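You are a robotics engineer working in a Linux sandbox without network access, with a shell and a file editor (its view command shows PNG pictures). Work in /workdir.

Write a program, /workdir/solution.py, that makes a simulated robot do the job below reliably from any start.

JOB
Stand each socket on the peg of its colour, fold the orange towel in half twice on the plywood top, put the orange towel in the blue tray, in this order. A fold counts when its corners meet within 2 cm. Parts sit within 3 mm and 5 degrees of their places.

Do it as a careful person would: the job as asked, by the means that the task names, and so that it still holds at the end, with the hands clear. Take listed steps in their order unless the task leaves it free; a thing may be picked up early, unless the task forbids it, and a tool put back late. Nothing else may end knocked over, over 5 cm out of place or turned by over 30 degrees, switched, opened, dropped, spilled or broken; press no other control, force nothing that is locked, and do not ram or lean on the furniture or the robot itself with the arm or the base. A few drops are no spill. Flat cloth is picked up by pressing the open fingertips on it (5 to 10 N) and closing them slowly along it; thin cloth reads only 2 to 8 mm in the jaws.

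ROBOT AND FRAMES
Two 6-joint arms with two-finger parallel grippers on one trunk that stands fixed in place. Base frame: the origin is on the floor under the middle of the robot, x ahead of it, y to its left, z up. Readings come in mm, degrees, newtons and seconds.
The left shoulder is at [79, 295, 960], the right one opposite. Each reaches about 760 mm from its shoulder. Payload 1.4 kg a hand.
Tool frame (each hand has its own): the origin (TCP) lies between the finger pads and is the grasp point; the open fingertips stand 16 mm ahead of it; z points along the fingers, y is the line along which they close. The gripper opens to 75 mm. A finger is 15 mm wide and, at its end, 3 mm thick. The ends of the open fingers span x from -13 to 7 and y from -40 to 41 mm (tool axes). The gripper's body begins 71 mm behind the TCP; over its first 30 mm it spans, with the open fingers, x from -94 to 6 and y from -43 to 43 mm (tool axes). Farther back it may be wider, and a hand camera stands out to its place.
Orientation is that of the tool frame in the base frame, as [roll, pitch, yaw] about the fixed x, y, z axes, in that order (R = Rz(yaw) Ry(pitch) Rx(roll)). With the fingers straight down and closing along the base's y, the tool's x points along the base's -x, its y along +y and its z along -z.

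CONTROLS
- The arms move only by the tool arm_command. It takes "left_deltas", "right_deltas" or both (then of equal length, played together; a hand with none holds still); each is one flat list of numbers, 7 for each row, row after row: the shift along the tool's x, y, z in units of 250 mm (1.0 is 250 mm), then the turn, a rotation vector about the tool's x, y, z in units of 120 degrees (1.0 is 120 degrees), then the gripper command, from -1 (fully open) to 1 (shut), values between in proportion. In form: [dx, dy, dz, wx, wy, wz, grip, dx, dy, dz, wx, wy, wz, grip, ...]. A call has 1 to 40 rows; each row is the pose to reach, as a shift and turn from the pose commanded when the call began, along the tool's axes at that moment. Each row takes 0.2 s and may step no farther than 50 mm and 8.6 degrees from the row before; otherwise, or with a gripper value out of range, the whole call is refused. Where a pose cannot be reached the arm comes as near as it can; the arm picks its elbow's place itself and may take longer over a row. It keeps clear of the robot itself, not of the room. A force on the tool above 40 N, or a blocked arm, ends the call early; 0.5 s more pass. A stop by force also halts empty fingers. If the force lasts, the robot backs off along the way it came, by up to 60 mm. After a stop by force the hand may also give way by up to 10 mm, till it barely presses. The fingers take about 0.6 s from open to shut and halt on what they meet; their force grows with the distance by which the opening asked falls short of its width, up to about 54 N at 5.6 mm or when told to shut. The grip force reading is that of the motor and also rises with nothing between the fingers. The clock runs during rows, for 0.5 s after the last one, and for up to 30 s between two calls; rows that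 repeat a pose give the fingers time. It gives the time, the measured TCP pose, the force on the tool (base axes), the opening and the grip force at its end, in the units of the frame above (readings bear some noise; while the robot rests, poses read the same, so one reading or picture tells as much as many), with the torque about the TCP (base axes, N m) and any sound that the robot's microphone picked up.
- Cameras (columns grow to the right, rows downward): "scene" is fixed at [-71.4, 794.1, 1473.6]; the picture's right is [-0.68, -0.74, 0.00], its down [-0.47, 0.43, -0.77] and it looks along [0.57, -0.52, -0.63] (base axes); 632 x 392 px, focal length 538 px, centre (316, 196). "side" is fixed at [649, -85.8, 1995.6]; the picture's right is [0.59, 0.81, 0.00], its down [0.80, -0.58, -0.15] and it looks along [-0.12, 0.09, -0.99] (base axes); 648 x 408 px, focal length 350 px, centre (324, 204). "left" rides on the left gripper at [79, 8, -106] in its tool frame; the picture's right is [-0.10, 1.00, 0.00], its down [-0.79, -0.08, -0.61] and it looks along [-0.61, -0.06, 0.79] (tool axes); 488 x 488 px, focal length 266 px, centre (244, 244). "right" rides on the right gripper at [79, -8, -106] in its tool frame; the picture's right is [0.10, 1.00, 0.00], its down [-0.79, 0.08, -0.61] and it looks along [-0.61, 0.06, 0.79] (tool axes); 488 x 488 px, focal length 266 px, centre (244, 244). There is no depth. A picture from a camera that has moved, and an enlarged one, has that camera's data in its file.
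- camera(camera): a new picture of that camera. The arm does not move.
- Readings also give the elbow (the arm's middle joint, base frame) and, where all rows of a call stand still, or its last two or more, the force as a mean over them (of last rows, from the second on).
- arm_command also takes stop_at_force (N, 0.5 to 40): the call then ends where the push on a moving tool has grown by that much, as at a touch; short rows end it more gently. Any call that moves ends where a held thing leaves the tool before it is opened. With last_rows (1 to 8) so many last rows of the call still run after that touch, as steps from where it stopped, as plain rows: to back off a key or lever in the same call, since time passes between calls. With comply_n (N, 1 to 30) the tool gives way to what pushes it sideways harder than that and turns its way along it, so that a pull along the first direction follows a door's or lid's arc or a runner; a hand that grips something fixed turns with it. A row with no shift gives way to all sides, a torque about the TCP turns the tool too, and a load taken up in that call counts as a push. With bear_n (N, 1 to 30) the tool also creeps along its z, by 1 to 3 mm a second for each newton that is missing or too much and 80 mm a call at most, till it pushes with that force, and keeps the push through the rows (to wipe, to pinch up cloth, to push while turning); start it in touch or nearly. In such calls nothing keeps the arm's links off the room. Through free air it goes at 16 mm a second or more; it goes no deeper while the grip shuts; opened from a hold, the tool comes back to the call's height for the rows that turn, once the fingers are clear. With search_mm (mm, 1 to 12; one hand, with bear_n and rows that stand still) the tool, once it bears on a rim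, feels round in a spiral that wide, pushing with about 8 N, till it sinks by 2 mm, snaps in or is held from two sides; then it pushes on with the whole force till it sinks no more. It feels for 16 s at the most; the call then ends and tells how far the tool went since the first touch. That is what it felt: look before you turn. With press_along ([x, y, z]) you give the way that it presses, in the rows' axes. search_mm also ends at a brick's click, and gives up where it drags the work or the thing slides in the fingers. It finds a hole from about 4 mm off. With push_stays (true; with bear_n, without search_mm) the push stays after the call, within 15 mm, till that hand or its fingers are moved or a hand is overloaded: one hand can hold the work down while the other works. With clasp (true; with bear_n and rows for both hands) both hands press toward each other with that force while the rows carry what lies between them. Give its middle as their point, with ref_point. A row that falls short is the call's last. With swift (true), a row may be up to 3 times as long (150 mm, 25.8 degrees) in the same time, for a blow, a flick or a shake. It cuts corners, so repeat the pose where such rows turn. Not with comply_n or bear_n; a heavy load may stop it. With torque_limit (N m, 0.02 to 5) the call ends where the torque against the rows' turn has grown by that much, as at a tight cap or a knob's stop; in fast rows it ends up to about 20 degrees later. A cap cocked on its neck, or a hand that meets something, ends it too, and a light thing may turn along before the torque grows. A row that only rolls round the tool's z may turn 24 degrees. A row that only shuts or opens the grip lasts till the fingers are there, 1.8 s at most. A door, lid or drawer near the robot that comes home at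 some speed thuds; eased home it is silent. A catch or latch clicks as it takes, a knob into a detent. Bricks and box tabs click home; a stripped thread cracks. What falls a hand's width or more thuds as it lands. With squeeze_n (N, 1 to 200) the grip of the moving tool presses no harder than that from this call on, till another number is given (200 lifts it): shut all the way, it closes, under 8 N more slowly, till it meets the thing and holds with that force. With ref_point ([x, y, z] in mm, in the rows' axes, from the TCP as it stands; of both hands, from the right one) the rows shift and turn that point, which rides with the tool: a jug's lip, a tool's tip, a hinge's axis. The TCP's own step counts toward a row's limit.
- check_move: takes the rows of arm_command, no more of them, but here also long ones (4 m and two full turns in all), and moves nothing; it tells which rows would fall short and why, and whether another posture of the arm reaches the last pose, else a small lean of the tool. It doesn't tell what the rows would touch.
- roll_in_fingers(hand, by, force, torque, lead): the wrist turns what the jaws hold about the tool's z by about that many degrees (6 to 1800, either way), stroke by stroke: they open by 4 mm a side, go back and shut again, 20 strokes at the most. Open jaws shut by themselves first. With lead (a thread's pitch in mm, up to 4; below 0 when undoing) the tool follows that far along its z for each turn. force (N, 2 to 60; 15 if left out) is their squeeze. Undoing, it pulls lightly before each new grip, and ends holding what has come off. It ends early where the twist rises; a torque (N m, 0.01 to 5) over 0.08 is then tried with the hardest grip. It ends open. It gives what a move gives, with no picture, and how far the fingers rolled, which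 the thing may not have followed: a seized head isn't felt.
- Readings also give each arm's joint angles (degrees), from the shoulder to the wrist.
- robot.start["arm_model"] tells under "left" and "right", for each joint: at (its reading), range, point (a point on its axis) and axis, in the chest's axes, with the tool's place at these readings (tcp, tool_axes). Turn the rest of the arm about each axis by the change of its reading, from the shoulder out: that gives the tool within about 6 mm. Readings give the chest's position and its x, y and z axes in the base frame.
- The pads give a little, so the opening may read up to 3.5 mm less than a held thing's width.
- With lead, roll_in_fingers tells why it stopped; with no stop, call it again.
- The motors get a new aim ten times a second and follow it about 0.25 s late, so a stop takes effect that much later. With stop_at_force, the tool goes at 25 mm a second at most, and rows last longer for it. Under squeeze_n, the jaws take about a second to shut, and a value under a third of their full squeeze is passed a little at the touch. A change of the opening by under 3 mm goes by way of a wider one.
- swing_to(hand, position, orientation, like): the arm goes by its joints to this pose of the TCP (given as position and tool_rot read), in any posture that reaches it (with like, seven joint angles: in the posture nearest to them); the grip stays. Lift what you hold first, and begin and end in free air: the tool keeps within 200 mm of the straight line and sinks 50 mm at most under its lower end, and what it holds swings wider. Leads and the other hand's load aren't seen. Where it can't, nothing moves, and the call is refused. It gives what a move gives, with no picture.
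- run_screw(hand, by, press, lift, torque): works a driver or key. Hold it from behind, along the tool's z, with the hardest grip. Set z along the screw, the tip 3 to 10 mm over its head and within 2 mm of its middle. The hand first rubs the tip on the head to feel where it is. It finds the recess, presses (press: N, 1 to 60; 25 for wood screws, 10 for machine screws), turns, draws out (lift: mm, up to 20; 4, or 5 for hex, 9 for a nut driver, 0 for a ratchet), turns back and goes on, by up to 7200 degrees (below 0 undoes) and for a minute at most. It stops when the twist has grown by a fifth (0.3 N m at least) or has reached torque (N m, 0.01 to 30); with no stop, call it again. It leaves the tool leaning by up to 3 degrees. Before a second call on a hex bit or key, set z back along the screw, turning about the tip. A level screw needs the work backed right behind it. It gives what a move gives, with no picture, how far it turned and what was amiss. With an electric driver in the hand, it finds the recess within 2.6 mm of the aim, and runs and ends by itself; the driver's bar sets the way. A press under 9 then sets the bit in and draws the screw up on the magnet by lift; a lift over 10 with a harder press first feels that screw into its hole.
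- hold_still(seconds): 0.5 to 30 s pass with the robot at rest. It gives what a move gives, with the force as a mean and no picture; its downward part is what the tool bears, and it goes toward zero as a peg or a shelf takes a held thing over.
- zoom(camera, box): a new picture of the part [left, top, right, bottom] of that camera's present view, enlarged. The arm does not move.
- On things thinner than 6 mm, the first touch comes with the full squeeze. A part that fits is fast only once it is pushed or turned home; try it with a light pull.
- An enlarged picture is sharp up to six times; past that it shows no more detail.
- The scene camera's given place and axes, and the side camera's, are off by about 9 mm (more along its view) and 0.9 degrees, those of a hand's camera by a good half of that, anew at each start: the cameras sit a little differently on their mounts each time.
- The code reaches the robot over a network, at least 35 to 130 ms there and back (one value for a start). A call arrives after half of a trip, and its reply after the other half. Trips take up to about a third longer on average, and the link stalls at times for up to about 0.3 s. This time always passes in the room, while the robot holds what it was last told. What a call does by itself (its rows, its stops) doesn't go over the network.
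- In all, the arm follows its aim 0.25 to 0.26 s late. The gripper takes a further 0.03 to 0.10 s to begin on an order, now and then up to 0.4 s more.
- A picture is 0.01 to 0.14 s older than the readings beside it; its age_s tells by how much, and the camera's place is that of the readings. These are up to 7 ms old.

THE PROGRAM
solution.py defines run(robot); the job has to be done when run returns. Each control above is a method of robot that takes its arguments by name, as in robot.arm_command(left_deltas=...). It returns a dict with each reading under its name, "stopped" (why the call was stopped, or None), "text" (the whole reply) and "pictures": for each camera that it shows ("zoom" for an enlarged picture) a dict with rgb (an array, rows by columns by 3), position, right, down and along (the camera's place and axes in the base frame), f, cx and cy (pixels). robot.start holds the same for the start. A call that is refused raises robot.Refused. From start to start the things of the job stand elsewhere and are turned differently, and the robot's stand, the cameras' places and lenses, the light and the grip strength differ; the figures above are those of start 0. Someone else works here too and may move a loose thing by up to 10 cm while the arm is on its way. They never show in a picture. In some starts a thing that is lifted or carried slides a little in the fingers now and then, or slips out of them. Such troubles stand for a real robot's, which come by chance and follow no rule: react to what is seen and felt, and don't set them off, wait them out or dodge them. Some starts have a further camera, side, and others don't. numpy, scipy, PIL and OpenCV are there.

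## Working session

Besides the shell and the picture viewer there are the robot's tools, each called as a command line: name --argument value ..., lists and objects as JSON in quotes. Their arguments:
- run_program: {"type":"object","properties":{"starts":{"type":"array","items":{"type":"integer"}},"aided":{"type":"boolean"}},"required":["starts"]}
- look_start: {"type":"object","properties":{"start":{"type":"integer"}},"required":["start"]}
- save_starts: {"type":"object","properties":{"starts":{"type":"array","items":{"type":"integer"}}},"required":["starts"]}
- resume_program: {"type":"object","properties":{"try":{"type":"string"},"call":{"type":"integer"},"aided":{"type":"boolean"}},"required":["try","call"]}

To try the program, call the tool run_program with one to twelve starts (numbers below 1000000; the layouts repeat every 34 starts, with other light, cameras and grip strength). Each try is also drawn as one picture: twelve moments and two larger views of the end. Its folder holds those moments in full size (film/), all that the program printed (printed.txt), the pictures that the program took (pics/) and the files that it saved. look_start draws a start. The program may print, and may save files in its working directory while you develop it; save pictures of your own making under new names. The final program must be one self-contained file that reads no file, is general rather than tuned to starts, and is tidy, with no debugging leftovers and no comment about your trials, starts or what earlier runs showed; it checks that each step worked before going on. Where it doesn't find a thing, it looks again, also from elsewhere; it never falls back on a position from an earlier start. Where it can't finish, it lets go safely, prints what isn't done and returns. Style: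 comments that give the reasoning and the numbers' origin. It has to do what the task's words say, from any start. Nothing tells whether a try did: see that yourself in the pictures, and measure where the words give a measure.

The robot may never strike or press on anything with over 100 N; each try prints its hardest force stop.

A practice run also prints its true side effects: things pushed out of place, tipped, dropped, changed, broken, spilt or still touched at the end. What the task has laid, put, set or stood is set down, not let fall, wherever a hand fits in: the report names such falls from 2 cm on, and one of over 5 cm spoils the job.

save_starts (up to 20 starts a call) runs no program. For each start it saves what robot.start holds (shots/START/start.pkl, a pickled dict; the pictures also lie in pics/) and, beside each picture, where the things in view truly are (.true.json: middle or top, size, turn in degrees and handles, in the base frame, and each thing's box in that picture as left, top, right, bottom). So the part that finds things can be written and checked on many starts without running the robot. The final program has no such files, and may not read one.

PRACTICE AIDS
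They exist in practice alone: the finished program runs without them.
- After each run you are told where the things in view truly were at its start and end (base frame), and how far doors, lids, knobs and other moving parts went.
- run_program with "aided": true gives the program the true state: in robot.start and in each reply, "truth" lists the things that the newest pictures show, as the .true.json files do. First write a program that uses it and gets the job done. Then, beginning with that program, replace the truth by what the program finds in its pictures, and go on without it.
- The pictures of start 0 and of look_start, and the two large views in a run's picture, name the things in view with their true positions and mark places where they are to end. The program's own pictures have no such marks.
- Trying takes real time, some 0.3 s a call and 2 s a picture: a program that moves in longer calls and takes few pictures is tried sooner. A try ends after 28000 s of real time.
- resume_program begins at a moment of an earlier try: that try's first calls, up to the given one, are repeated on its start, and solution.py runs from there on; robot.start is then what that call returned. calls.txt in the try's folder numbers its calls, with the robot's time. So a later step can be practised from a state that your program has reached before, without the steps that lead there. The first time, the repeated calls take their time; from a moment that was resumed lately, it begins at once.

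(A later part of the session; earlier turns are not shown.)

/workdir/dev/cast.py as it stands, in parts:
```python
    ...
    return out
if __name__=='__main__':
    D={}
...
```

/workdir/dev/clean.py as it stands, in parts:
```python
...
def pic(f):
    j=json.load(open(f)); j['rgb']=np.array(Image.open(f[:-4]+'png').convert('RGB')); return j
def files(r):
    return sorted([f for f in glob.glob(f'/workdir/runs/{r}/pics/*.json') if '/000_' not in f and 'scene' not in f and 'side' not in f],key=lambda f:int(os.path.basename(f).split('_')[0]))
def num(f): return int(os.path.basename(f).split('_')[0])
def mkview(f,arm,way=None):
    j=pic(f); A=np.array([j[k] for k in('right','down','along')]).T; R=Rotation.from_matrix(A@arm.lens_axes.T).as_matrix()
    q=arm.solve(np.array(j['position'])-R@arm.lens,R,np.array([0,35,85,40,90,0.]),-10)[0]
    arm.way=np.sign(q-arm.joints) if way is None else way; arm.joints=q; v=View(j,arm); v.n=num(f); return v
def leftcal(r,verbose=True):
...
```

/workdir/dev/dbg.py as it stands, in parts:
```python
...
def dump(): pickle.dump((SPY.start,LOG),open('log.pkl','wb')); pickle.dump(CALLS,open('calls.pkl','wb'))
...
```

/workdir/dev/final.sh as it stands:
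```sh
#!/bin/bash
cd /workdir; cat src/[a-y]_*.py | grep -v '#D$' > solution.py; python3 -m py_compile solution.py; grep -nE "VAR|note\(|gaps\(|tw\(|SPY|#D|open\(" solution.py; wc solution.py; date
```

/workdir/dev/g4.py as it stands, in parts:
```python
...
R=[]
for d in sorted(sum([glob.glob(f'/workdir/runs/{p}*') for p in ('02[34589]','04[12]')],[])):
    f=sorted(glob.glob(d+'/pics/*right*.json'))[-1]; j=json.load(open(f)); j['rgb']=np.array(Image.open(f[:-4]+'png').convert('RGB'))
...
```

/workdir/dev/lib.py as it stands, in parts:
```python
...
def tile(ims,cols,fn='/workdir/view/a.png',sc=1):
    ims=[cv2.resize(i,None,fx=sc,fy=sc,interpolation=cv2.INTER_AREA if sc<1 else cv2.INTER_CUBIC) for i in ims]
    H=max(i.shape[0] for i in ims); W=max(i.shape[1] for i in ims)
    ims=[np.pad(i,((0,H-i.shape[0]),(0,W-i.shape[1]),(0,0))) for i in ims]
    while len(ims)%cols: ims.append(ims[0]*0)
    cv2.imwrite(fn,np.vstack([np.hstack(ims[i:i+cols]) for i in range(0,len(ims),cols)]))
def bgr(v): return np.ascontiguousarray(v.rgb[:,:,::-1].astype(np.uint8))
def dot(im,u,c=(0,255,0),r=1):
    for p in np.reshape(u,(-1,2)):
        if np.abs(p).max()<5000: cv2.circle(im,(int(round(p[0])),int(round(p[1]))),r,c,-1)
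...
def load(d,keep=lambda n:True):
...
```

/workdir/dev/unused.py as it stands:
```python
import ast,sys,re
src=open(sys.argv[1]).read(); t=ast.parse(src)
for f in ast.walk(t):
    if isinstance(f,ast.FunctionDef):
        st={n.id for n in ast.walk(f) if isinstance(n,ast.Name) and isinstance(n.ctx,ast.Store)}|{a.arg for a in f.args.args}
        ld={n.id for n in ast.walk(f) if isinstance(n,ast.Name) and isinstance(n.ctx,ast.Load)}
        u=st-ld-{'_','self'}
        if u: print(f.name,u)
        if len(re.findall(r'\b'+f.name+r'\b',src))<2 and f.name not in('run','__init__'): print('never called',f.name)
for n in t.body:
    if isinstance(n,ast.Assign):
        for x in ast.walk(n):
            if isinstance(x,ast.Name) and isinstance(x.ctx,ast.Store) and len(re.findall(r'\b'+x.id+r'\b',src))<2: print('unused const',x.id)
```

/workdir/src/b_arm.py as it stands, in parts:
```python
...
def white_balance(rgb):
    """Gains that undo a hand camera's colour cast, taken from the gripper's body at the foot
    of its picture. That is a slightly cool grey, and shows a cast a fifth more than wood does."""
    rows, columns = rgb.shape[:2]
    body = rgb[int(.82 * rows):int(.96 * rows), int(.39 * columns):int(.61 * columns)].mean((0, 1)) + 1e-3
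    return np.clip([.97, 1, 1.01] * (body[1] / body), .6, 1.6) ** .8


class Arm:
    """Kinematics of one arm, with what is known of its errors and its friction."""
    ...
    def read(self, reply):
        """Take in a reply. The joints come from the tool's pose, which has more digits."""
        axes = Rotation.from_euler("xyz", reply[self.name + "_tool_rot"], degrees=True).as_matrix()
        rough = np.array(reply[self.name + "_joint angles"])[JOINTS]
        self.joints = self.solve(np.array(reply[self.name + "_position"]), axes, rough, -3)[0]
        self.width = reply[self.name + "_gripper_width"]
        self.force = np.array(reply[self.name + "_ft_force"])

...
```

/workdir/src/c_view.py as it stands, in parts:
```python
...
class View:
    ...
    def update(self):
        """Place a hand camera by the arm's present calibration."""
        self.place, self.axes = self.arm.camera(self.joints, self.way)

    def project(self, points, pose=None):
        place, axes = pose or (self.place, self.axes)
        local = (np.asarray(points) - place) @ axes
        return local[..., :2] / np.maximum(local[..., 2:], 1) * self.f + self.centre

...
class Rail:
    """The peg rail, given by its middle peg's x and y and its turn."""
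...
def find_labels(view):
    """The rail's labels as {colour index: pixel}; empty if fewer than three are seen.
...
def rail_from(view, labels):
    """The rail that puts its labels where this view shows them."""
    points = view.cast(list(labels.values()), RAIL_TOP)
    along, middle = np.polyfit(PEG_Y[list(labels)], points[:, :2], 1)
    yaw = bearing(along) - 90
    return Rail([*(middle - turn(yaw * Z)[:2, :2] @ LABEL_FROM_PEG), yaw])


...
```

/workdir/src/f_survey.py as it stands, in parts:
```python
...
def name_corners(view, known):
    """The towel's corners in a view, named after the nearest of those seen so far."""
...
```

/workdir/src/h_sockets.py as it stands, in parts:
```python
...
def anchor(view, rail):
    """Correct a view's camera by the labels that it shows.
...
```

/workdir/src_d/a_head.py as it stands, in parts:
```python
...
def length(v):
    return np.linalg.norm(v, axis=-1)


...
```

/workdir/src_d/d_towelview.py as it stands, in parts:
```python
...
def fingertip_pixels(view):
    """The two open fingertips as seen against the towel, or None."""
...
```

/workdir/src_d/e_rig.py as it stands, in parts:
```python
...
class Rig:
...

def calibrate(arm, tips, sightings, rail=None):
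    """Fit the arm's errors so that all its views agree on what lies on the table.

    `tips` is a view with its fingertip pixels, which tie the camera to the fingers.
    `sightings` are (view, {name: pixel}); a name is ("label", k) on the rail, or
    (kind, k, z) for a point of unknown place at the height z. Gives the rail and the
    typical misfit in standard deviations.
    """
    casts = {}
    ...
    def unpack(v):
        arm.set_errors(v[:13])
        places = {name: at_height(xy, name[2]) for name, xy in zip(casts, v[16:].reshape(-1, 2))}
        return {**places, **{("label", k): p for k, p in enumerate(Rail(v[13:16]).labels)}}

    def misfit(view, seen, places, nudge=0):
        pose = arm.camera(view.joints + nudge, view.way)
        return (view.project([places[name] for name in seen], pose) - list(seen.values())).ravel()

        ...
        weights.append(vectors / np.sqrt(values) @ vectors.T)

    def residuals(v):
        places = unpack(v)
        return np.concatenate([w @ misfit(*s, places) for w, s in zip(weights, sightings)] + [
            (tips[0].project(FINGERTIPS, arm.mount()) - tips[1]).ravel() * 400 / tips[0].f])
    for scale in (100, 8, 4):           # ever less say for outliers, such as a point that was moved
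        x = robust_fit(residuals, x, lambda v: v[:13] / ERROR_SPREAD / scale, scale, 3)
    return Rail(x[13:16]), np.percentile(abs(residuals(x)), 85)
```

run_program --starts '[331,332]' --aided true

```text
start 331: the program ran to its end; ended at 479 s after 340 calls; force stops 0; side effects: none; picture: runs/074_start331/film.png
truly, at the start (base frame, mm): orange banded socket middle [402.0, 518.0, 754.0], turned 111.0 degrees; purple banded socket middle [375.0, 378.0, 754.0], turned 75.0 degrees; yellow banded socket middle [303.0, 423.0, 754.0], turned 161.0 degrees; green banded socket middle [298.0, 259.0, 754.0], turned -71.0 degrees; blue banded socket middle [247.0, 471.0, 754.0], turned 93.0 degrees; red banded socket middle [350.0, 286.0, 754.0], turned -24.0 degrees; white banded socket middle [356.0, 444.0, 754.0], turned 65.0 degrees; orange towel middle [430.0, 15.0, 736.0], its own corners [[250.0, 179.0, 736.0], [295.0, -188.0, 736.0], [610.0, -150.0, 736.0], [564.0, 217.0, 736.0]], 99% lying open; plywood top top [480.0, 30.0, 735.0], turned -90.0 degrees; blue tray top [503.0, -333.0, 739.0], turned -96.0 degrees
truly, at the end (base frame, mm): orange banded socket middle [455.0, 480.0, 766.0], turned 99.0 degrees; purple banded socket middle [454.0, 445.0, 766.0], turned 82.0 degrees; yellow banded socket middle [453.0, 410.0, 766.0], turned 151.0 degrees; green banded socket middle [454.0, 372.0, 766.0], turned -50.0 degrees; blue banded socket middle [454.0, 334.0, 766.0], turned 37.0 degrees; red banded socket middle [454.0, 295.0, 766.0], turned -21.0 degrees; white banded socket middle [454.0, 252.0, 766.0], turned 17.0 degrees; orange towel middle [497.0, -334.0, 743.0], its own corners [[581.0, -253.0, 741.0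], [582.0, -251.0, 743.0], [581.0, -253.0, 746.0], [583.0, -257.0, 740.0]], 26% lying open; plywood top top [480.0, 30.0, 735.0], turned -90.0 degrees; blue tray top [503.0, -333.0, 739.0], turned -96.0 degrees; blue tray middle [503.0, -333.0, 750.0], turned -96.0 degrees; socket set leaflet middle [634.0, 435.0, 868.0], turned -90.0 degrees

start 332: the program ran to its end; ended at 402 s after 258 calls; force stops 0; side effects: none; picture: runs/074_start332/film.png
truly, at the start (base frame, mm): orange banded socket middle [466.0, 400.0, 754.0], turned 17.0 degrees; purple banded socket middle [465.0, 340.0, 754.0], turned -66.0 degrees; yellow banded socket middle [484.0, 136.0, 754.0], turned 27.0 degrees; green banded socket middle [464.0, 262.0, 754.0], turned -100.0 degrees; blue banded socket middle [395.0, 346.0, 754.0], turned -134.0 degrees; red banded socket middle [369.0, 239.0, 754.0], turned -68.0 degrees; white banded socket middle [419.0, 163.0, 754.0], turned 169.0 degrees; orange towel middle [530.0, -85.0, 736.0], its own corners [[350.0, 79.0, 736.0], [395.0, -288.0, 736.0], [710.0, -250.0, 736.0], [664.0, 117.0, 736.0]], 99% lying open; plywood top top [580.0, -70.0, 735.0], turned -90.0 degrees; blue tray top [597.0, -482.0, 739.0], turned -100.0 degrees
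truly, at the end (base frame, mm): orange banded socket middle [554.0, 379.0, 766.0], turned -17.0 degrees; purple banded socket middle [555.0, 345.0, 766.0], turned -67.0 degrees; yellow banded socket middle [553.0, 309.0, 766.0], turned 49.0 degrees; green banded socket middle [554.0, 273.0, 766.0], turned -103.0 degrees; blue banded socket middle [555.0, 234.0, 766.0], turned -150.0 degrees; red banded socket middle [554.0, 195.0, 766.0], turned -66.0 degrees; white banded socket middle [554.0, 152.0, 766.0], turned 172.0 degrees; orange towel middle [586.0, -483.0, 743.0], its own corners [[685.0, -423.0, 741.0], [686.0, -419.0, 742.0], [685.0, -420.0, 744.0], [685.0, -426.0, 740.0]], 26% lying open; plywood top top [580.0, -70.0, 735.0], turned -90.0 degrees; blue tray top [597.0, -482.0, 739.0], turned -100.0 degrees; blue tray middle [597.0, -482.0, 750.0], turned -100.0 degrees; socket set leaflet middle [693.0, 339.0, 868.0], turned -91.0 degrees
```

```bash
cd /workdir; head -60 runs/074_start331/out.txt | cut -c1-150; grep -c hover runs/074_start331/out.txt; grep -E "cal|Setback|Stopped|done" runs/074_start33*/out.txt | cut -c1-200
```

```text
0 {}
24 rail [7, 6, 7, 6, 6, 7, 7] [ 0.   0.   0.1 -3.2 -1.3  1.1 -4.3  5.4 -1.4  0.  -0.2 -0.3  1.5] 0.31
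28 survey 1 {} {3: (14, 1.0), 5: (14, 1.0), 1: (15, 1.0), 2: (13, 1.0), 6: (13, 0.6), 4: (12, 0.9), 0: (14, 0.8)}
34 orange held 20.4 [-3.1  0.6 -0.2] 1.0
37   anchor 2 [-2.4 -2.8] 0.17
37   hover [ 0.9  0.1 -0.8] [ 0.6 -0.5] 0.89 [-1.9 -0.3 22.8]
39   down [0.3 1.3 0. ] [2.2 0.3 3.7]
42   anchor 2 [-1.9 -4.9] 0.1
42   seat [0.  0.5 0.1] 1.0 [  1.    1.2 747. ]
48 purple held 20.6 [-3.4  0.4  0.4] 1.0
52   anchor 3 [-0.4 -2.6] 0.15
52   hover [ 0.9 -0.1 -0.1] [-0.   0.2] 0.85 [-0.2 -0.4 22. ]
53   down [-0.2 -0.8  0.2] [-0.3 -0.2 -0.3]
56   anchor 3 [-1.6 -4.1] 0.11
56   seat [-0.8 -0.5  0.8] 0.95 [  0.    0.4 747. ]
62 yellow held 21.2 [-2.2 -0.2  0.7] 0.95
65   anchor 3 [-2.2 -1.5] 0.07
65   hover [ 0.3 -0.2 -0.3] [0.3 0.2] 0.79 [-1.1 -0.1 21.2]
67   down [-0.4 -0.2 -0.7] [-2.2 -0.7  2.7]
70   anchor 3 [-0.7 -4.3] 0.17
70   seat [-1.3  0.3  0.1] 0.98 [ -1.   1. 747.]
80 green held 23.5 [-1.9  0.1 -0.7] 0.97
83   anchor 3 [ 1.7 -1.7] 0.05
83   hover [ 0.3 -0.2 -0.4] [0.5 0.5] 0.74 [-0.6 -0.4 21.8]
84   down [-0.4  0.2 -0.2] [-0.3  0.   2.7]
87   anchor 3 [-0.1 -2.4] 0.04
87   seat [-0.7 -0.3  0.4] 0.92 [  0.   0. 747.]
102 blue held 25.6 [-2.5  0.1 -0.8] 0.77
105   anchor 3 [ 1.4 -0.9] 0.09
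105   hover [-0.2 -0.  -0.2] [ 1.1 -0.1] 0.59 [ 1.   0.1 22.9]
107   down [-0.2 -0.6 -1. ] [-1.1 -0.1  0.9]
110   anchor 3 [ 1.5 -2.9] 0.05
110   seat [-0.5 -0.   0.5] 0.92 [  0.    0.4 747. ]
116 red held 30.0 [-2.3  1.2  0. ] 1.0
120   anchor 3 [ 1.1 -4.7] 0.04
120   hover [ 0.4 -0.1  0.1] [0.3 0.1] 0.92 [-0.7  0.7 22. ]
122   down [-0.8 -0.3 -0.6] [-1.1  0.2  1.2]
125   anchor 3 [ 2.9 -3.2] 0.13
125   seat [-1.3  0.5  0.4] 0.98 [ -1.    0.2 747. ]
131 white held 31.8 [-0.8 -0.1 -0.5] 0.86
  [132 row 12 (left hand): the held thing left the tool]
Setback: the white socket has slipped from the fingers.
138 survey 1 {6: 1} {6: (14, 0.6)}
140   anchor 5 [-0.5  1.3] 0.17
140   seat [-0.   0.2  0.4] 0.94 [  1.    1.2 747. ]
140   anchor 5 [-0.5  1.3] 0.17
140   seat [-0.4 -0.   0.6] 0.77 [  0.    0.4 747. ]
140   anchor 5 [-0.5  1.3] 0.17
140   seat [-1.2  0.4  0.4] 0.86 [ -1.   1. 747.]
142   anchor 5 [-0.8 -0.4] 0.11
142   seat [-0.5 -0.4  0.8] 0.89 [  0.   0. 747.]
142   anchor 5 [-0.8 -0.4] 0.11
142   seat [-0.3  1.   0.8] 0.79 [  0.    0.4 747. ]
142   anchor 5 [-0.8 -0.4] 0.11
142   seat [-1.   0.4  0.6] 0.92 [ -1.    0.2 747. ]
144   anchor 3 [ 0.5 -0.2] 0.21
144   seat [-0.7  0.4 -0. ] 0.03 [-81.  112.4 732. ]
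144 check {0, 1, 2, 3, 4, 5}
146 fallen 6 0.6 [369.  370.1 751.7] [ 0.3 -1.   0. ] [373. 365. 751.]
Setback: the white socket lies on its side.
7
runs/074_start331/out.txt:Setback: the white socket has slipped from the fingers.
runs/074_start331/out.txt:Setback: the white socket lies on its side.
runs/074_start331/out.txt:Setback: the white socket lies on its side.
runs/074_start331/out.txt:250 cal [3, 4, 3, 2, 2, 1, 1] [  0.    0.1   0.1   3.9  -1.1   4.1  10.9   1.  -12.2  -0.2  -0.1   0.2  -2.4] 0.96
runs/074_start331/out.txt:The job is done.
runs/074_start332/out.txt:170 cal [3, 2, 3, 2, 2, 1, 2] [-0.  -0.1  0.  -0.4 -0.7  1.5 -7.8  3.7  0.5  0.  -0.5 -0.2 -0.3] 0.44
runs/074_start332/out.txt:The job is done.
```

```bash
cd /workdir && cat > /tmp/a.py <<'E'
exec(open('/workdir/dev/clean.py').read())
def note(*a): global N; N=a
for r in '072_start331','074_start331':
    start,arm,rail,tips,S=leftcal(r)
    for f in files(r):
        if 'zoom' in f and 40<num(f)<330:
            v=mkview(f,arm,np.zeros(6)); u=v.project(rail.pegs+14*Z)-243.5; k=length(u).argmin()
            if length(u[k])<45:
                N=None; anchor(v,rail)
                print(v.n,k,'peg-centre',u[k].round(1),'anchor',N and N[1:3],'q',arm.joints.round(1))
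E
python /tmp/a.py | cut -c1-170
```

```text
rough [429.46 363.03  -1.56] [(15, [0, 1, 2, 3, 4, 5]), (17, [0, 1, 2, 3, 4, 5]), (20, [0, 1, 2, 3, 4, 5, 6]), (22, [0, 1, 2, 3, 4, 5, 6]), (25, [0, 1, 2, 3, 4, 5]), (27,
[459.69 360.44   0.95] [-0.    0.07 -0.18 -3.46 -0.85  2.19 -4.14  5.76 -1.76  0.14 -0.19 -0.24  0.44] 0.648413819174541
46 0 peg-centre [1.1 1.5] anchor (2, array([12.41, -4.56])) q [-23.8  35.  102.8  20.8  90.6  -3.2]
52 0 peg-centre [-2.4  1.1] anchor (2, array([ 9.18, -7.11])) q [-23.3  32.6  99.3  26.6  90.7  -2.6]
63 1 peg-centre [-0.7 -0.8] anchor (3, array([12.47, -2.58])) q [-19.6  33.1 106.1  19.5  90.5  -3.3]
69 1 peg-centre [-0.3 -0.6] anchor (3, array([10.8 , -5.02])) q [-19.   29.7 104.   24.7  90.4  -3. ]
101 3 peg-centre [-1.2 -2.9] anchor (3, array([13.76,  1.25])) q [-10.2  34.7 101.2  29.6  90.1  -3.7]
106 3 peg-centre [-1.3 -0.7] anchor (3, array([12.84,  1.06])) q [-10.   34.4 101.6  29.1  90.3  -3.5]
112 3 peg-centre [-1.2 -1.2] anchor (3, array([15.06,  2.07])) q [ -9.9  34.7 101.5  28.9  90.1  -3.4]
119 3 peg-centre [-2.8 -0.5] anchor (3, array([13.02, -0.5 ])) q [-10.2  31.9  98.4  34.7  89.3  -2.9]
152 4 peg-centre [-1.5 -3.4] anchor (3, array([13.55,  3.32])) q [-4.7 40.3 91.3 42.3 90.7 -3.8]
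159 4 peg-centre [-2.  -1.7] anchor (3, array([11.47,  1.34])) q [-3.9 37.2 90.1 46.4 90.5 -3.3]
178 4 peg-centre [ -0.6 -25.7] anchor (3, array([14.87,  6.36])) q [ -3.3  27.6 108.7  23.6  98.9  15.8]
186 4 peg-centre [-1.1 -3.4] anchor (3, array([18.43,  2.53])) q [ -4.5  29.5 111.5  17.8  90.7  -3.7]
192 4 peg-centre [-1.9 -1.7] anchor (3, array([17.75,  3.94])) q [ -4.5  29.4 111.3  17.9  90.7  -3.8]
199 4 peg-centre [-1.  -2.6] anchor (3, array([18.22,  2.39])) q [ -4.5  29.3 111.7  17.5  90.6  -4. ]
205 4 peg-centre [0.4 0.4] anchor (3, array([16.41,  1.93])) q [ -4.5  29.1 111.8  17.7  90.6  -4.1]
212 4 peg-centre [-0.3 -3.7] anchor (3, array([18.09,  2.96])) q [ -4.6  29.3 111.5  17.8  90.7  -4.1]
217 4 peg-centre [-1.3 -2.6] anchor (3, array([16.75,  2.71])) q [ -4.5  29.2 111.7  18.   90.8  -4. ]
229 4 peg-centre [-5.6 -1.5] anchor (3, array([7.53, 3.26])) q [ -3.   26.5 108.9  23.9  99.3  15.9]
248 4 peg-centre [-13.8 -19.5] anchor (2, array([9.35, 2.51])) q [ -6.8  27.8 108.1  24.3  81.6 -23.2]
256 4 peg-centre [-1.3 -2.1] anchor (3, array([17.14,  3.02])) q [ -4.9  29.3 112.2  17.   90.   -3.9]
260 4 peg-centre [-1.  -3.7] anchor (3, array([17.51,  1.83])) q [ -4.8  28.5 112.2  17.2  89.9  -4. ]
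265 4 peg-centre [-0.5 -2.8] anchor (3, array([17.66,  2.86])) q [ -4.9  28.3 112.4  17.2  90.1  -4. ]
270 4 peg-centre [-0.9 -2.3] anchor (3, array([17.73,  3.19])) q [ -4.8  28.4 112.7  16.8  90.   -4. ]
274 4 peg-centre [-1.5 -0.5] anchor (3, array([17.03,  3.82])) q [ -4.8  28.2 112.9  16.3  90.   -4.1]
280 4 peg-centre [-1.2 -1.9] anchor (3, array([17.67,  3.25])) q [ -4.7  28.2 113.1  16.2  90.   -4.2]
290 4 peg-centre [-10.5   1. ] anchor (2, array([9.11, 1.66])) q [ -6.3  25.6 109.7  23.5  80.6 -23.2]
301 5 peg-centre [-3.9 -2.9] anchor (2, array([19.33,  4.29])) q [  0.8  29.2 112.3  17.2  90.4  -4.4]
305 5 peg-centre [-2.8 -2.4] anchor (2, array([20.39,  3.74])) q [  0.8  28.9 112.4  17.3  90.2  -4.3]
309 5 peg-centre [-3.1 -2.5] anchor (2, array([19.41,  4.68])) q [  0.6  29.  112.6  16.6  90.1  -4.2]
315 5 peg-centre [-3.6 -1.9] anchor (2, array([19.47,  3.89])) q [  0.8  29.  112.7  16.9  90.2  -4.1]
320 5 peg-centre [-3.8 -2.8] anchor (2, array([19.79,  4.3 ])) q [  0.7  29.1 112.4  16.7  90.3  -4.1]
327 5 peg-centre [-2.3 -1.8] anchor (2, array([20.62,  4.97])) q [  0.8  28.9 112.8  16.6  90.1  -4.2]
rough [429.44 362.83  -1.57] [(15, [0, 1, 2, 3, 4, 5, 6]), (17, [0, 1, 2, 3, 4, 5]), (20, [0, 1, 2, 3, 4, 5, 6]), (22, [0, 1, 2, 3, 4, 5]), (25, [0, 1, 2, 3, 4, 5]), (27,
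[457.11 358.54  -0.29] [-0.    0.07  0.05 -3.27 -1.24  1.13 -4.24  5.5  -1.42  0.05 -0.24 -0.25  1.65] 0.29066485177468704
46 0 peg-centre [5.6 0.9] anchor (2, array([ 2.86, -2.05])) q [-23.1  34.8 103.1  20.3  91.2  -1.6]
52 0 peg-centre [-2.4  1.7] anchor (2, array([-4.21, -4.23])) q [-23.5  32.5 100.1  25.6  91.1  -1.7]
64 1 peg-centre [ 4.5 -0.4] anchor (3, array([ 4.07, -3.52])) q [-19.   32.6 106.9  18.6  90.9  -1.6]
69 1 peg-centre [4.5 1.1] anchor (3, array([ 2.2 , -4.07])) q [-18.8  29.5 105.2  23.2  91.   -1.8]
80 2 peg-centre [6.6 0.6] anchor (3, array([ 4.18, -2.  ])) q [-14.4  30.9 110.1  17.2  90.9  -2. ]
86 2 peg-centre [3.2 0. ] anchor (3, array([ 2.77, -4.76])) q [-14.4  27.6 108.1  22.2  90.8  -1.9]
101 3 peg-centre [3.9 1. ] anchor (3, array([ 4.13, -1.64])) q [ -9.4  34.  103.3  27.7  91.   -1.9]
106 3 peg-centre [ 3. -0.] anchor (3, array([ 2.59, -4.42])) q [ -9.4  31.4 100.6  33.2  91.   -2.3]
126 4 peg-centre [4.5 1.1] anchor (3, array([ 4.95, -1.8 ])) q [-4.1 39.2 93.4 40.6 90.8 -2.2]
132 4 peg-centre [ 3.6 -0.2] anchor (3, array([ 4.36, -3.13])) q [-3.8 36.3 91.9 44.8 91.  -2.3]
143 5 peg-centre [4.  2.6] anchor (3, array([ 5.43, -3.72])) q [  1.3  28.6 113.6  16.2  90.5  -2.3]
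149 5 peg-centre [-3.5  0.6] anchor (3, array([-2.15, -2.57])) q [  1.1  25.1 111.   21.6  90.7  -2.1]
249 6 peg-centre [ 3.8 -0.1] anchor (2, array([ 6.99, -3.69])) q [  7.3  33.5 104.6  26.8  91.2  -2.2]
254 6 peg-centre [-3.6  0.7] anchor (2, array([-1.96, -2.67])) q [  7.7  30.4 101.8  31.8  91.9  -2. ]
```

```bash
cd /workdir && cat > /tmp/a.py <<'E'
exec(open('/workdir/dev/clean.py').read())
start,arm,rail,tips,S=leftcal('072_start331')
ims=[]
for v,s in S:
    v.update(); print(v.n,[ (k[1],(v.project(rail.labels[k[1]])-p).round(1).tolist()) for k,p in s.items()])
    im=bgr(v); dot(im,list(s.values())); ims.append(im[:260])
tile(ims[2:6],2,sc=1.5)
E
python /tmp/a.py | cut -c1-250
```

```text
rough [429.46 363.03  -1.56] [(15, [0, 1, 2, 3, 4, 5]), (17, [0, 1, 2, 3, 4, 5]), (20, [0, 1, 2, 3, 4, 5, 6]), (22, [0, 1, 2, 3, 4, 5, 6]), (25, [0, 1, 2, 3, 4, 5]), (27, [0, 1, 2, 3, 4, 5, 6]), (30, [0, 1, 2, 3, 4, 5, 6])]
[459.69 360.44   0.95] [-0.    0.07 -0.18 -3.46 -0.85  2.19 -4.14  5.76 -1.76  0.14 -0.19 -0.24  0.44] 0.648413819174541
15 [(0, [0.5, 0.5]), (1, [0.4, 0.6]), (2, [0.4, 0.6]), (3, [0.5, 0.7]), (4, [0.6, 0.8]), (5, [0.6, 0.8])]
17 [(0, [1.2, -0.0]), (1, [1.2, 0.0]), (2, [1.1, 0.0]), (3, [1.1, 0.0]), (4, [1.1, 0.1]), (5, [1.1, -0.0])]
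20 [(0, [0.7, -0.3]), (1, [0.4, -0.2]), (2, [0.1, -0.0]), (3, [-0.1, 0.1]), (4, [-0.1, 0.4]), (5, [-0.1, 0.5]), (6, [-0.2, 0.6])]
22 [(0, [2.2, 1.5]), (1, [1.9, 1.5]), (2, [2.0, 1.5]), (3, [2.0, 1.5]), (4, [2.2, 1.7]), (5, [2.5, 1.8]), (6, [14.1, 7.3])]
25 [(0, [0.8, 0.3]), (1, [0.7, 0.2]), (2, [0.6, 0.1]), (3, [0.6, 0.1]), (4, [0.5, 0.2]), (5, [0.6, 0.2])]
27 [(0, [0.6, 0.5]), (1, [0.2, 0.2]), (2, [0.2, 0.2]), (3, [0.8, 0.1]), (4, [0.3, 0.0]), (5, [0.5, -0.1]), (6, [0.5, -0.1])]
30 [(0, [0.3, 0.1]), (1, [0.0, 0.1]), (2, [0.1, -0.1]), (3, [0.2, -0.2]), (4, [0.2, -0.2]), (5, [0.3, -0.4]), (6, [0.2, -0.3])]
```

View /workdir/view/a.png

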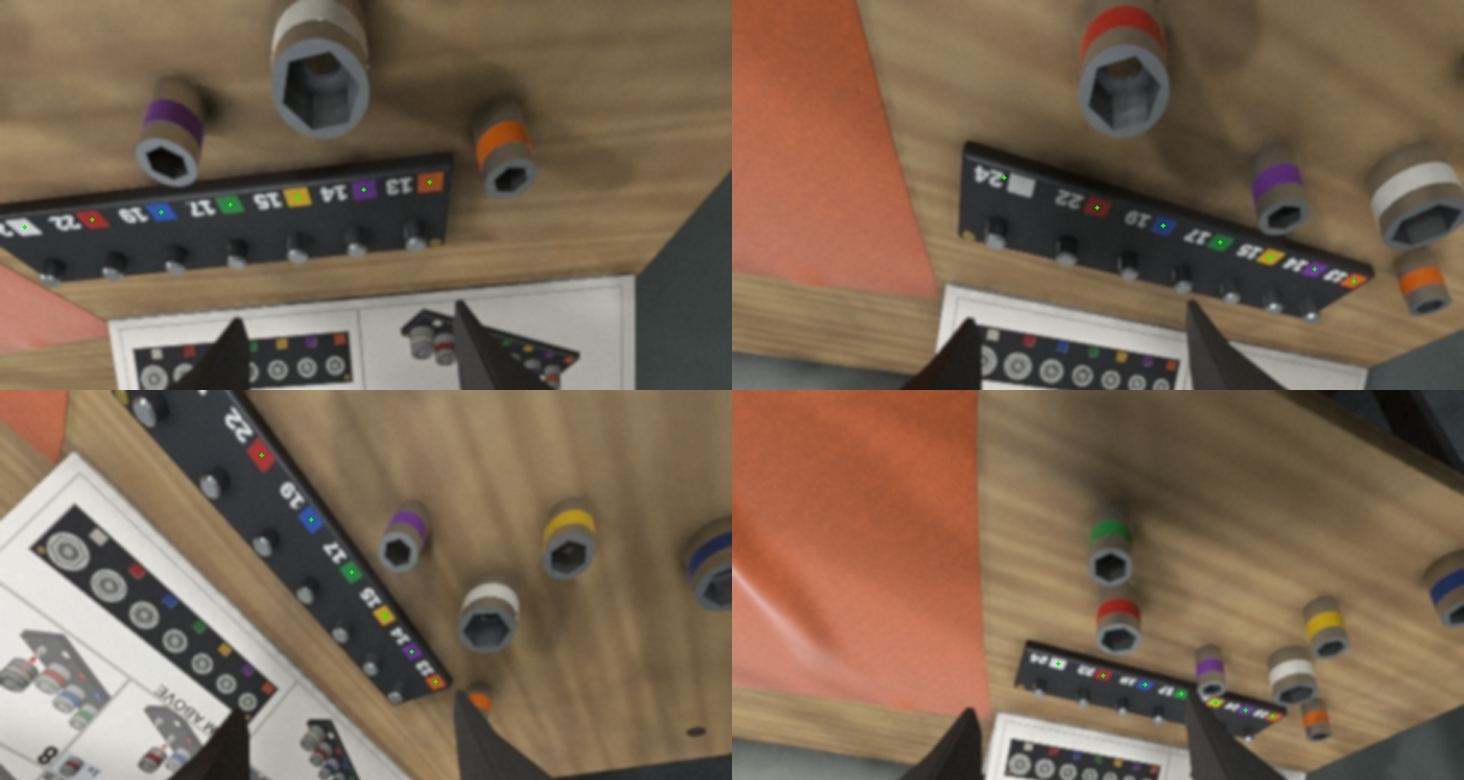

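```bash
cd /workdir && cat > dev/cal2.py <<'E'
exec(open('/workdir/dev/clean.py').read())
from multiprocessing import Pool
def note(*a): pass
START=pickle.load(open('/workdir/shots/0/start.pkl','rb'))
def one(d):
    r=d.split('/')[-1]; out=[]; fs=files(r)
    for name in 'left','right':
      try:
        arm=Arm(START,name); arm.gains=white_balance(pic(f'{d}/pics/000_{name}.json')['rgb'])
        i=[k for k,f in enumerate(fs) if name in os.path.basename(f) and 'zoom' in fs[k-1] and k][0]
        V=[mkview(f,arm) for f in fs[i-1:i+(8 if name=='left' else 7)]]
        if any(v.f>300 for v in V[1:]): continue
        tips=(V[0],fingertip_pixels(V[0]))
        if tips[1] is None: out.append((r,name,'notips')); continue
        if name=='left':
            rail=rail_from(V[1],find_labels(V[1])); S=[(v,{('label',k):p for k,p in find_labels(v).items()}) for v in V[2:]]
        else:
            known=[]; rail=None; S=[(v,name_corners(v,known)) for v in V[1:]]
        for v in V: v.rgb=v.hsv=None
        out.append((r,name,(arm,tips,[s for s in S if s[1]],rail)))
      except Exception as e: out.append((r,name,repr(e)))
    return out
if __name__=='__main__':
    D=sorted(sum([glob.glob(f'/workdir/runs/{p}_*') for p in ('02[34589]','030','04[12]','07[12]')],[]))
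    with Pool(2) as p: R=sum(p.map(one,D),[])
    pickle.dump(R,open('/tmp/cal2.pkl','wb')); print(len(R),[r for r in R if isinstance(r[2],str)])
E
time python dev/cal2.py
python - <<'E'
def sub(f,a,b):
    s=open(f).read(); assert s.count(a)==1,(f,a,s.count(a)); open(f,'w').write(s.replace(a,b))
f='/workdir/src/e_rig.py'
sub(f,'def calibrate(arm, tips, sightings, rail=None):','def calibrate(arm, tips, sightings, rail=None, may_drop=2):')
sub(f,'''    return Rail(x[13:16]), np.percentile''','''    # A false point, such as a numeral taken for a label, drags the others of its view along.
    places = unpack(x)
    off, seen, name = max(((length(misfit(view, {name: seen[name]}, places)), seen, name)
                           for view, seen in sightings for name in seen), key=lambda point: point[0])
    note('  worst', off, name)  #D
    if off > 5 and may_drop:
        del seen[name]
        return calibrate(arm, tips, [s for s in sightings if s[1]], rail, may_drop - 1)
    return Rail(x[13:16]), np.percentile''')
E
cat > /tmp/e.py <<'E'
exec(open('/workdir/dev/clean.py').read())
def note(t,a,b): W.append((round(float(a),1),b[1]))
R=pickle.load(open('/tmp/cal2.pkl','rb')); O={'left':[],'right':[]}
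import copy
for r,name,d in R:
    if isinstance(d,str): continue
    d0=copy.deepcopy(d); W=[]; n=sum(len(s[1]) for s in d[2]); rail,m=calibrate(*d); O[name].append((W[0][0],m,n,len(d[2])))
    if W[0][0]>3.3:
        w=list(W); m0=calibrate(*d0,0)[1]; print(r,name,n,w,round(m0,2),round(m,2),(d[0].errors-d0[0].errors).round(1))
for k,v in O.items(): print(k,len(v),np.percentile(v,[0,10,50,90,97,100],0).T)
E
time python /tmp/e.py
```

```text
216 [('072_start331', 'right', "IndexError('list index out of range')")]
024_start219 left 38 [(59.7, 0), (56.0, 1), (54.1, 2)] 4.71 4.09 [ 0.   0.   0.  -1.   0.  -1.  -0.2  0.3  0.4  0.1 -0.   0.1 -0.3]
029_start247 right 14 [(16.3, 1), (1.7, 2)] 1.93 0.58 [-0.   0.  -0.1  0.   0.1  0.2  0.   0.6 -0.2  0.2  0.   0.  -1.5]
029_start253 left 46 [(21.2, 6), (20.6, 5), (19.5, 4)] 1.55 1.7 [ 0.  -0.  -0.1  0.   0.1  0.4 -0.2  0.2  0.3  0.1  0.   0.1  0.2]
030_start253 left 46 [(39.5, 0), (36.4, 1), (34.0, 2)] 1.99 2.09 [ 0.  -0.  -0.1  0.1  0.1  0.1 -0.1  0.3  0.4  0.1 -0.   0.1  0.2]
071_start268 right 13 [(3.4, 0)] 0.76 0.76 [0. 0. 0. 0. 0. 0. 0. 0. 0. 0. 0. 0. 0.]
072_start321 left 39 [(3.7, 0)] 0.7 0.7 [0. 0. 0. 0. 0. 0. 0. 0. 0. 0. 0. 0. 0.]
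072_start327 right 15 [(3.7, 2)] 0.92 0.92 [0. 0. 0. 0. 0. 0. 0. 0. 0. 0. 0. 0. 0.]
left 108 [[ 0.6   0.8   1.3   2.1   3.53 59.7 ]
 [ 0.17  0.21  0.27  0.34  0.66  4.09]
 [36.   41.   46.   48.   48.   49.  ]
 [ 6.    7.    7.    7.    7.    7.  ]]
right 107 [[ 0.7   1.1   1.6   2.7   3.3  16.3 ]
 [ 0.29  0.4   0.56  0.76  0.88  1.12]
 [ 8.   12.   14.   16.   17.   18.  ]
 [ 5.    6.    7.    7.    7.    7.  ]]
real	0m41.139s
user	1m11.418s
sys	0m4.775s

real	1m27.801s
user	1m27.520s
sys	0m0.054s
```

```bash
cd /workdir && python - <<'E' | cut -c1-200
exec(open('/workdir/dev/clean.py').read())
start,arm,rail,tips,S=leftcal('072_start331')
E
bash dev/final.sh && python dev/unused.py solution.py; cp solution.py solution_clean_e.py; awk 'length>120' solution.py | wc -l; diff solution_clean_d.py solution.py
```

```text
rough [429.46 363.03  -1.56] [(15, [0, 1, 2, 3, 4, 5]), (17, [0, 1, 2, 3, 4, 5]), (20, [0, 1, 2, 3, 4, 5, 6]), (22, [0, 1, 2, 3, 4, 5, 6]), (25, [0, 1, 2, 3, 4, 5]), (27, [0, 1, 2, 3, 4, 5, 6]), (30, 
  worst 15.915444534591098 ('label', 6)
  worst 0.8466006370652784 ('label', 6)
[457.23 358.68  -0.19] [-0.    0.06  0.02 -3.25 -1.22  1.21 -4.27  5.46 -1.41  0.03 -0.23 -0.26  1.68] 0.25679369932570456
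 1826 12099 92691 solution.py
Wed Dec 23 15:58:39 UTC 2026
0
88a89,96
> def white_balance(rgb):
>     """Gains that undo a hand camera's colour cast, taken from the gripper's body at the foot
>     of its picture. That is a slightly cool grey, and shows a cast a fifth more than wood does."""
>     rows, columns = rgb.shape[:2]
>     body = rgb[int(.82 * rows):int(.96 * rows), int(.39 * columns):int(.61 * columns)].mean((0, 1)) + 1e-3
>     return np.clip([.97, 1, 1.01] * (body[1] / body), .6, 1.6) ** .8
> 
> 
103a112
>         self.gains = white_balance(picture["rgb"])
209c218,219
<         self.rgb = cv2.GaussianBlur(picture["rgb"].astype(np.float32), (0, 0), 0.7)
---
>         balanced = picture["rgb"] * (arm.gains if arm else 1)
>         self.rgb = cv2.GaussianBlur(balanced.astype(np.float32), (0, 0), 0.7)
900c910
< def calibrate(arm, tips, sightings, rail=None):
---
> def calibrate(arm, tips, sightings, rail=None, may_drop=2):
937a948,954
>     # A false point, such as a numeral taken for a label, drags the others of its view along.
>     places = unpack(x)
>     off, seen, name = max(((length(misfit(view, {name: seen[name]}, places)), seen, name)
>                            for view, seen in sightings for name in seen), key=lambda point: point[0])
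>     if off > 5 and may_drop:
>         del seen[name]
>         return calibrate(arm, tips, [s for s in sightings if s[1]], rail, may_drop - 1)
957c974,976
<         best = max(best, footprint([view], mask_of, TABLE), key=lambda patch: patch[1])
---
>         patch = footprint([view], mask_of, TABLE)
>         if best[1] < patch[1] < 1.8 * TOWEL_AREA:       # a larger one is the table in a false colour
>             best = patch
1107,1109c1126,1133
<     """Correct a view's camera by the labels that it shows."""
<     labels = {k: label_middle(view, rail.labels[k], rail.axes)
<               for k in np.flatnonzero(view.shows(view.project(rail.labels)))}
---
>     """Correct a view's camera by the labels that it shows.
> 
>     A label is sought where it should be, and failing that at a patch of its colour nearby.
>     """
>     labels = {}
>     for k, guess in [*enumerate(rail.labels), *label_spots(view)]:
>         if labels.get(k) is None and length(guess - rail.labels[k]) < 18 and view.shows(view.project(guess)):
>             labels[k] = label_middle(view, guess, rail.axes)
1119,1120c1143,1145
<         for scale in (5, .6):
<             fit = robust_fit(misfit, fit, lambda v: v / np.repeat([.15, .7], [6, 3]), scale, 3)
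---
>         spread = np.repeat([.15, .7], [6, 3])           # of the joints and the camera's place
>         for scale in (60, 5, .6):       # a label counts as good to 0.6 px, an outlier ever less
>             fit = robust_fit(misfit, fit, lambda v: v / spread * .6 / scale, scale, 2)
1252c1277,1278
<         for _ in range(6):
---
>         # The labels, all in one row, tell least about x; so after misses it feels fore and aft.
>         for aside in 0, 0, 0, 2.5, -2.5, 0:
1256c1282
<             over = self.see_held(index)
---
>             over = self.see_held(index) + aside * X
```

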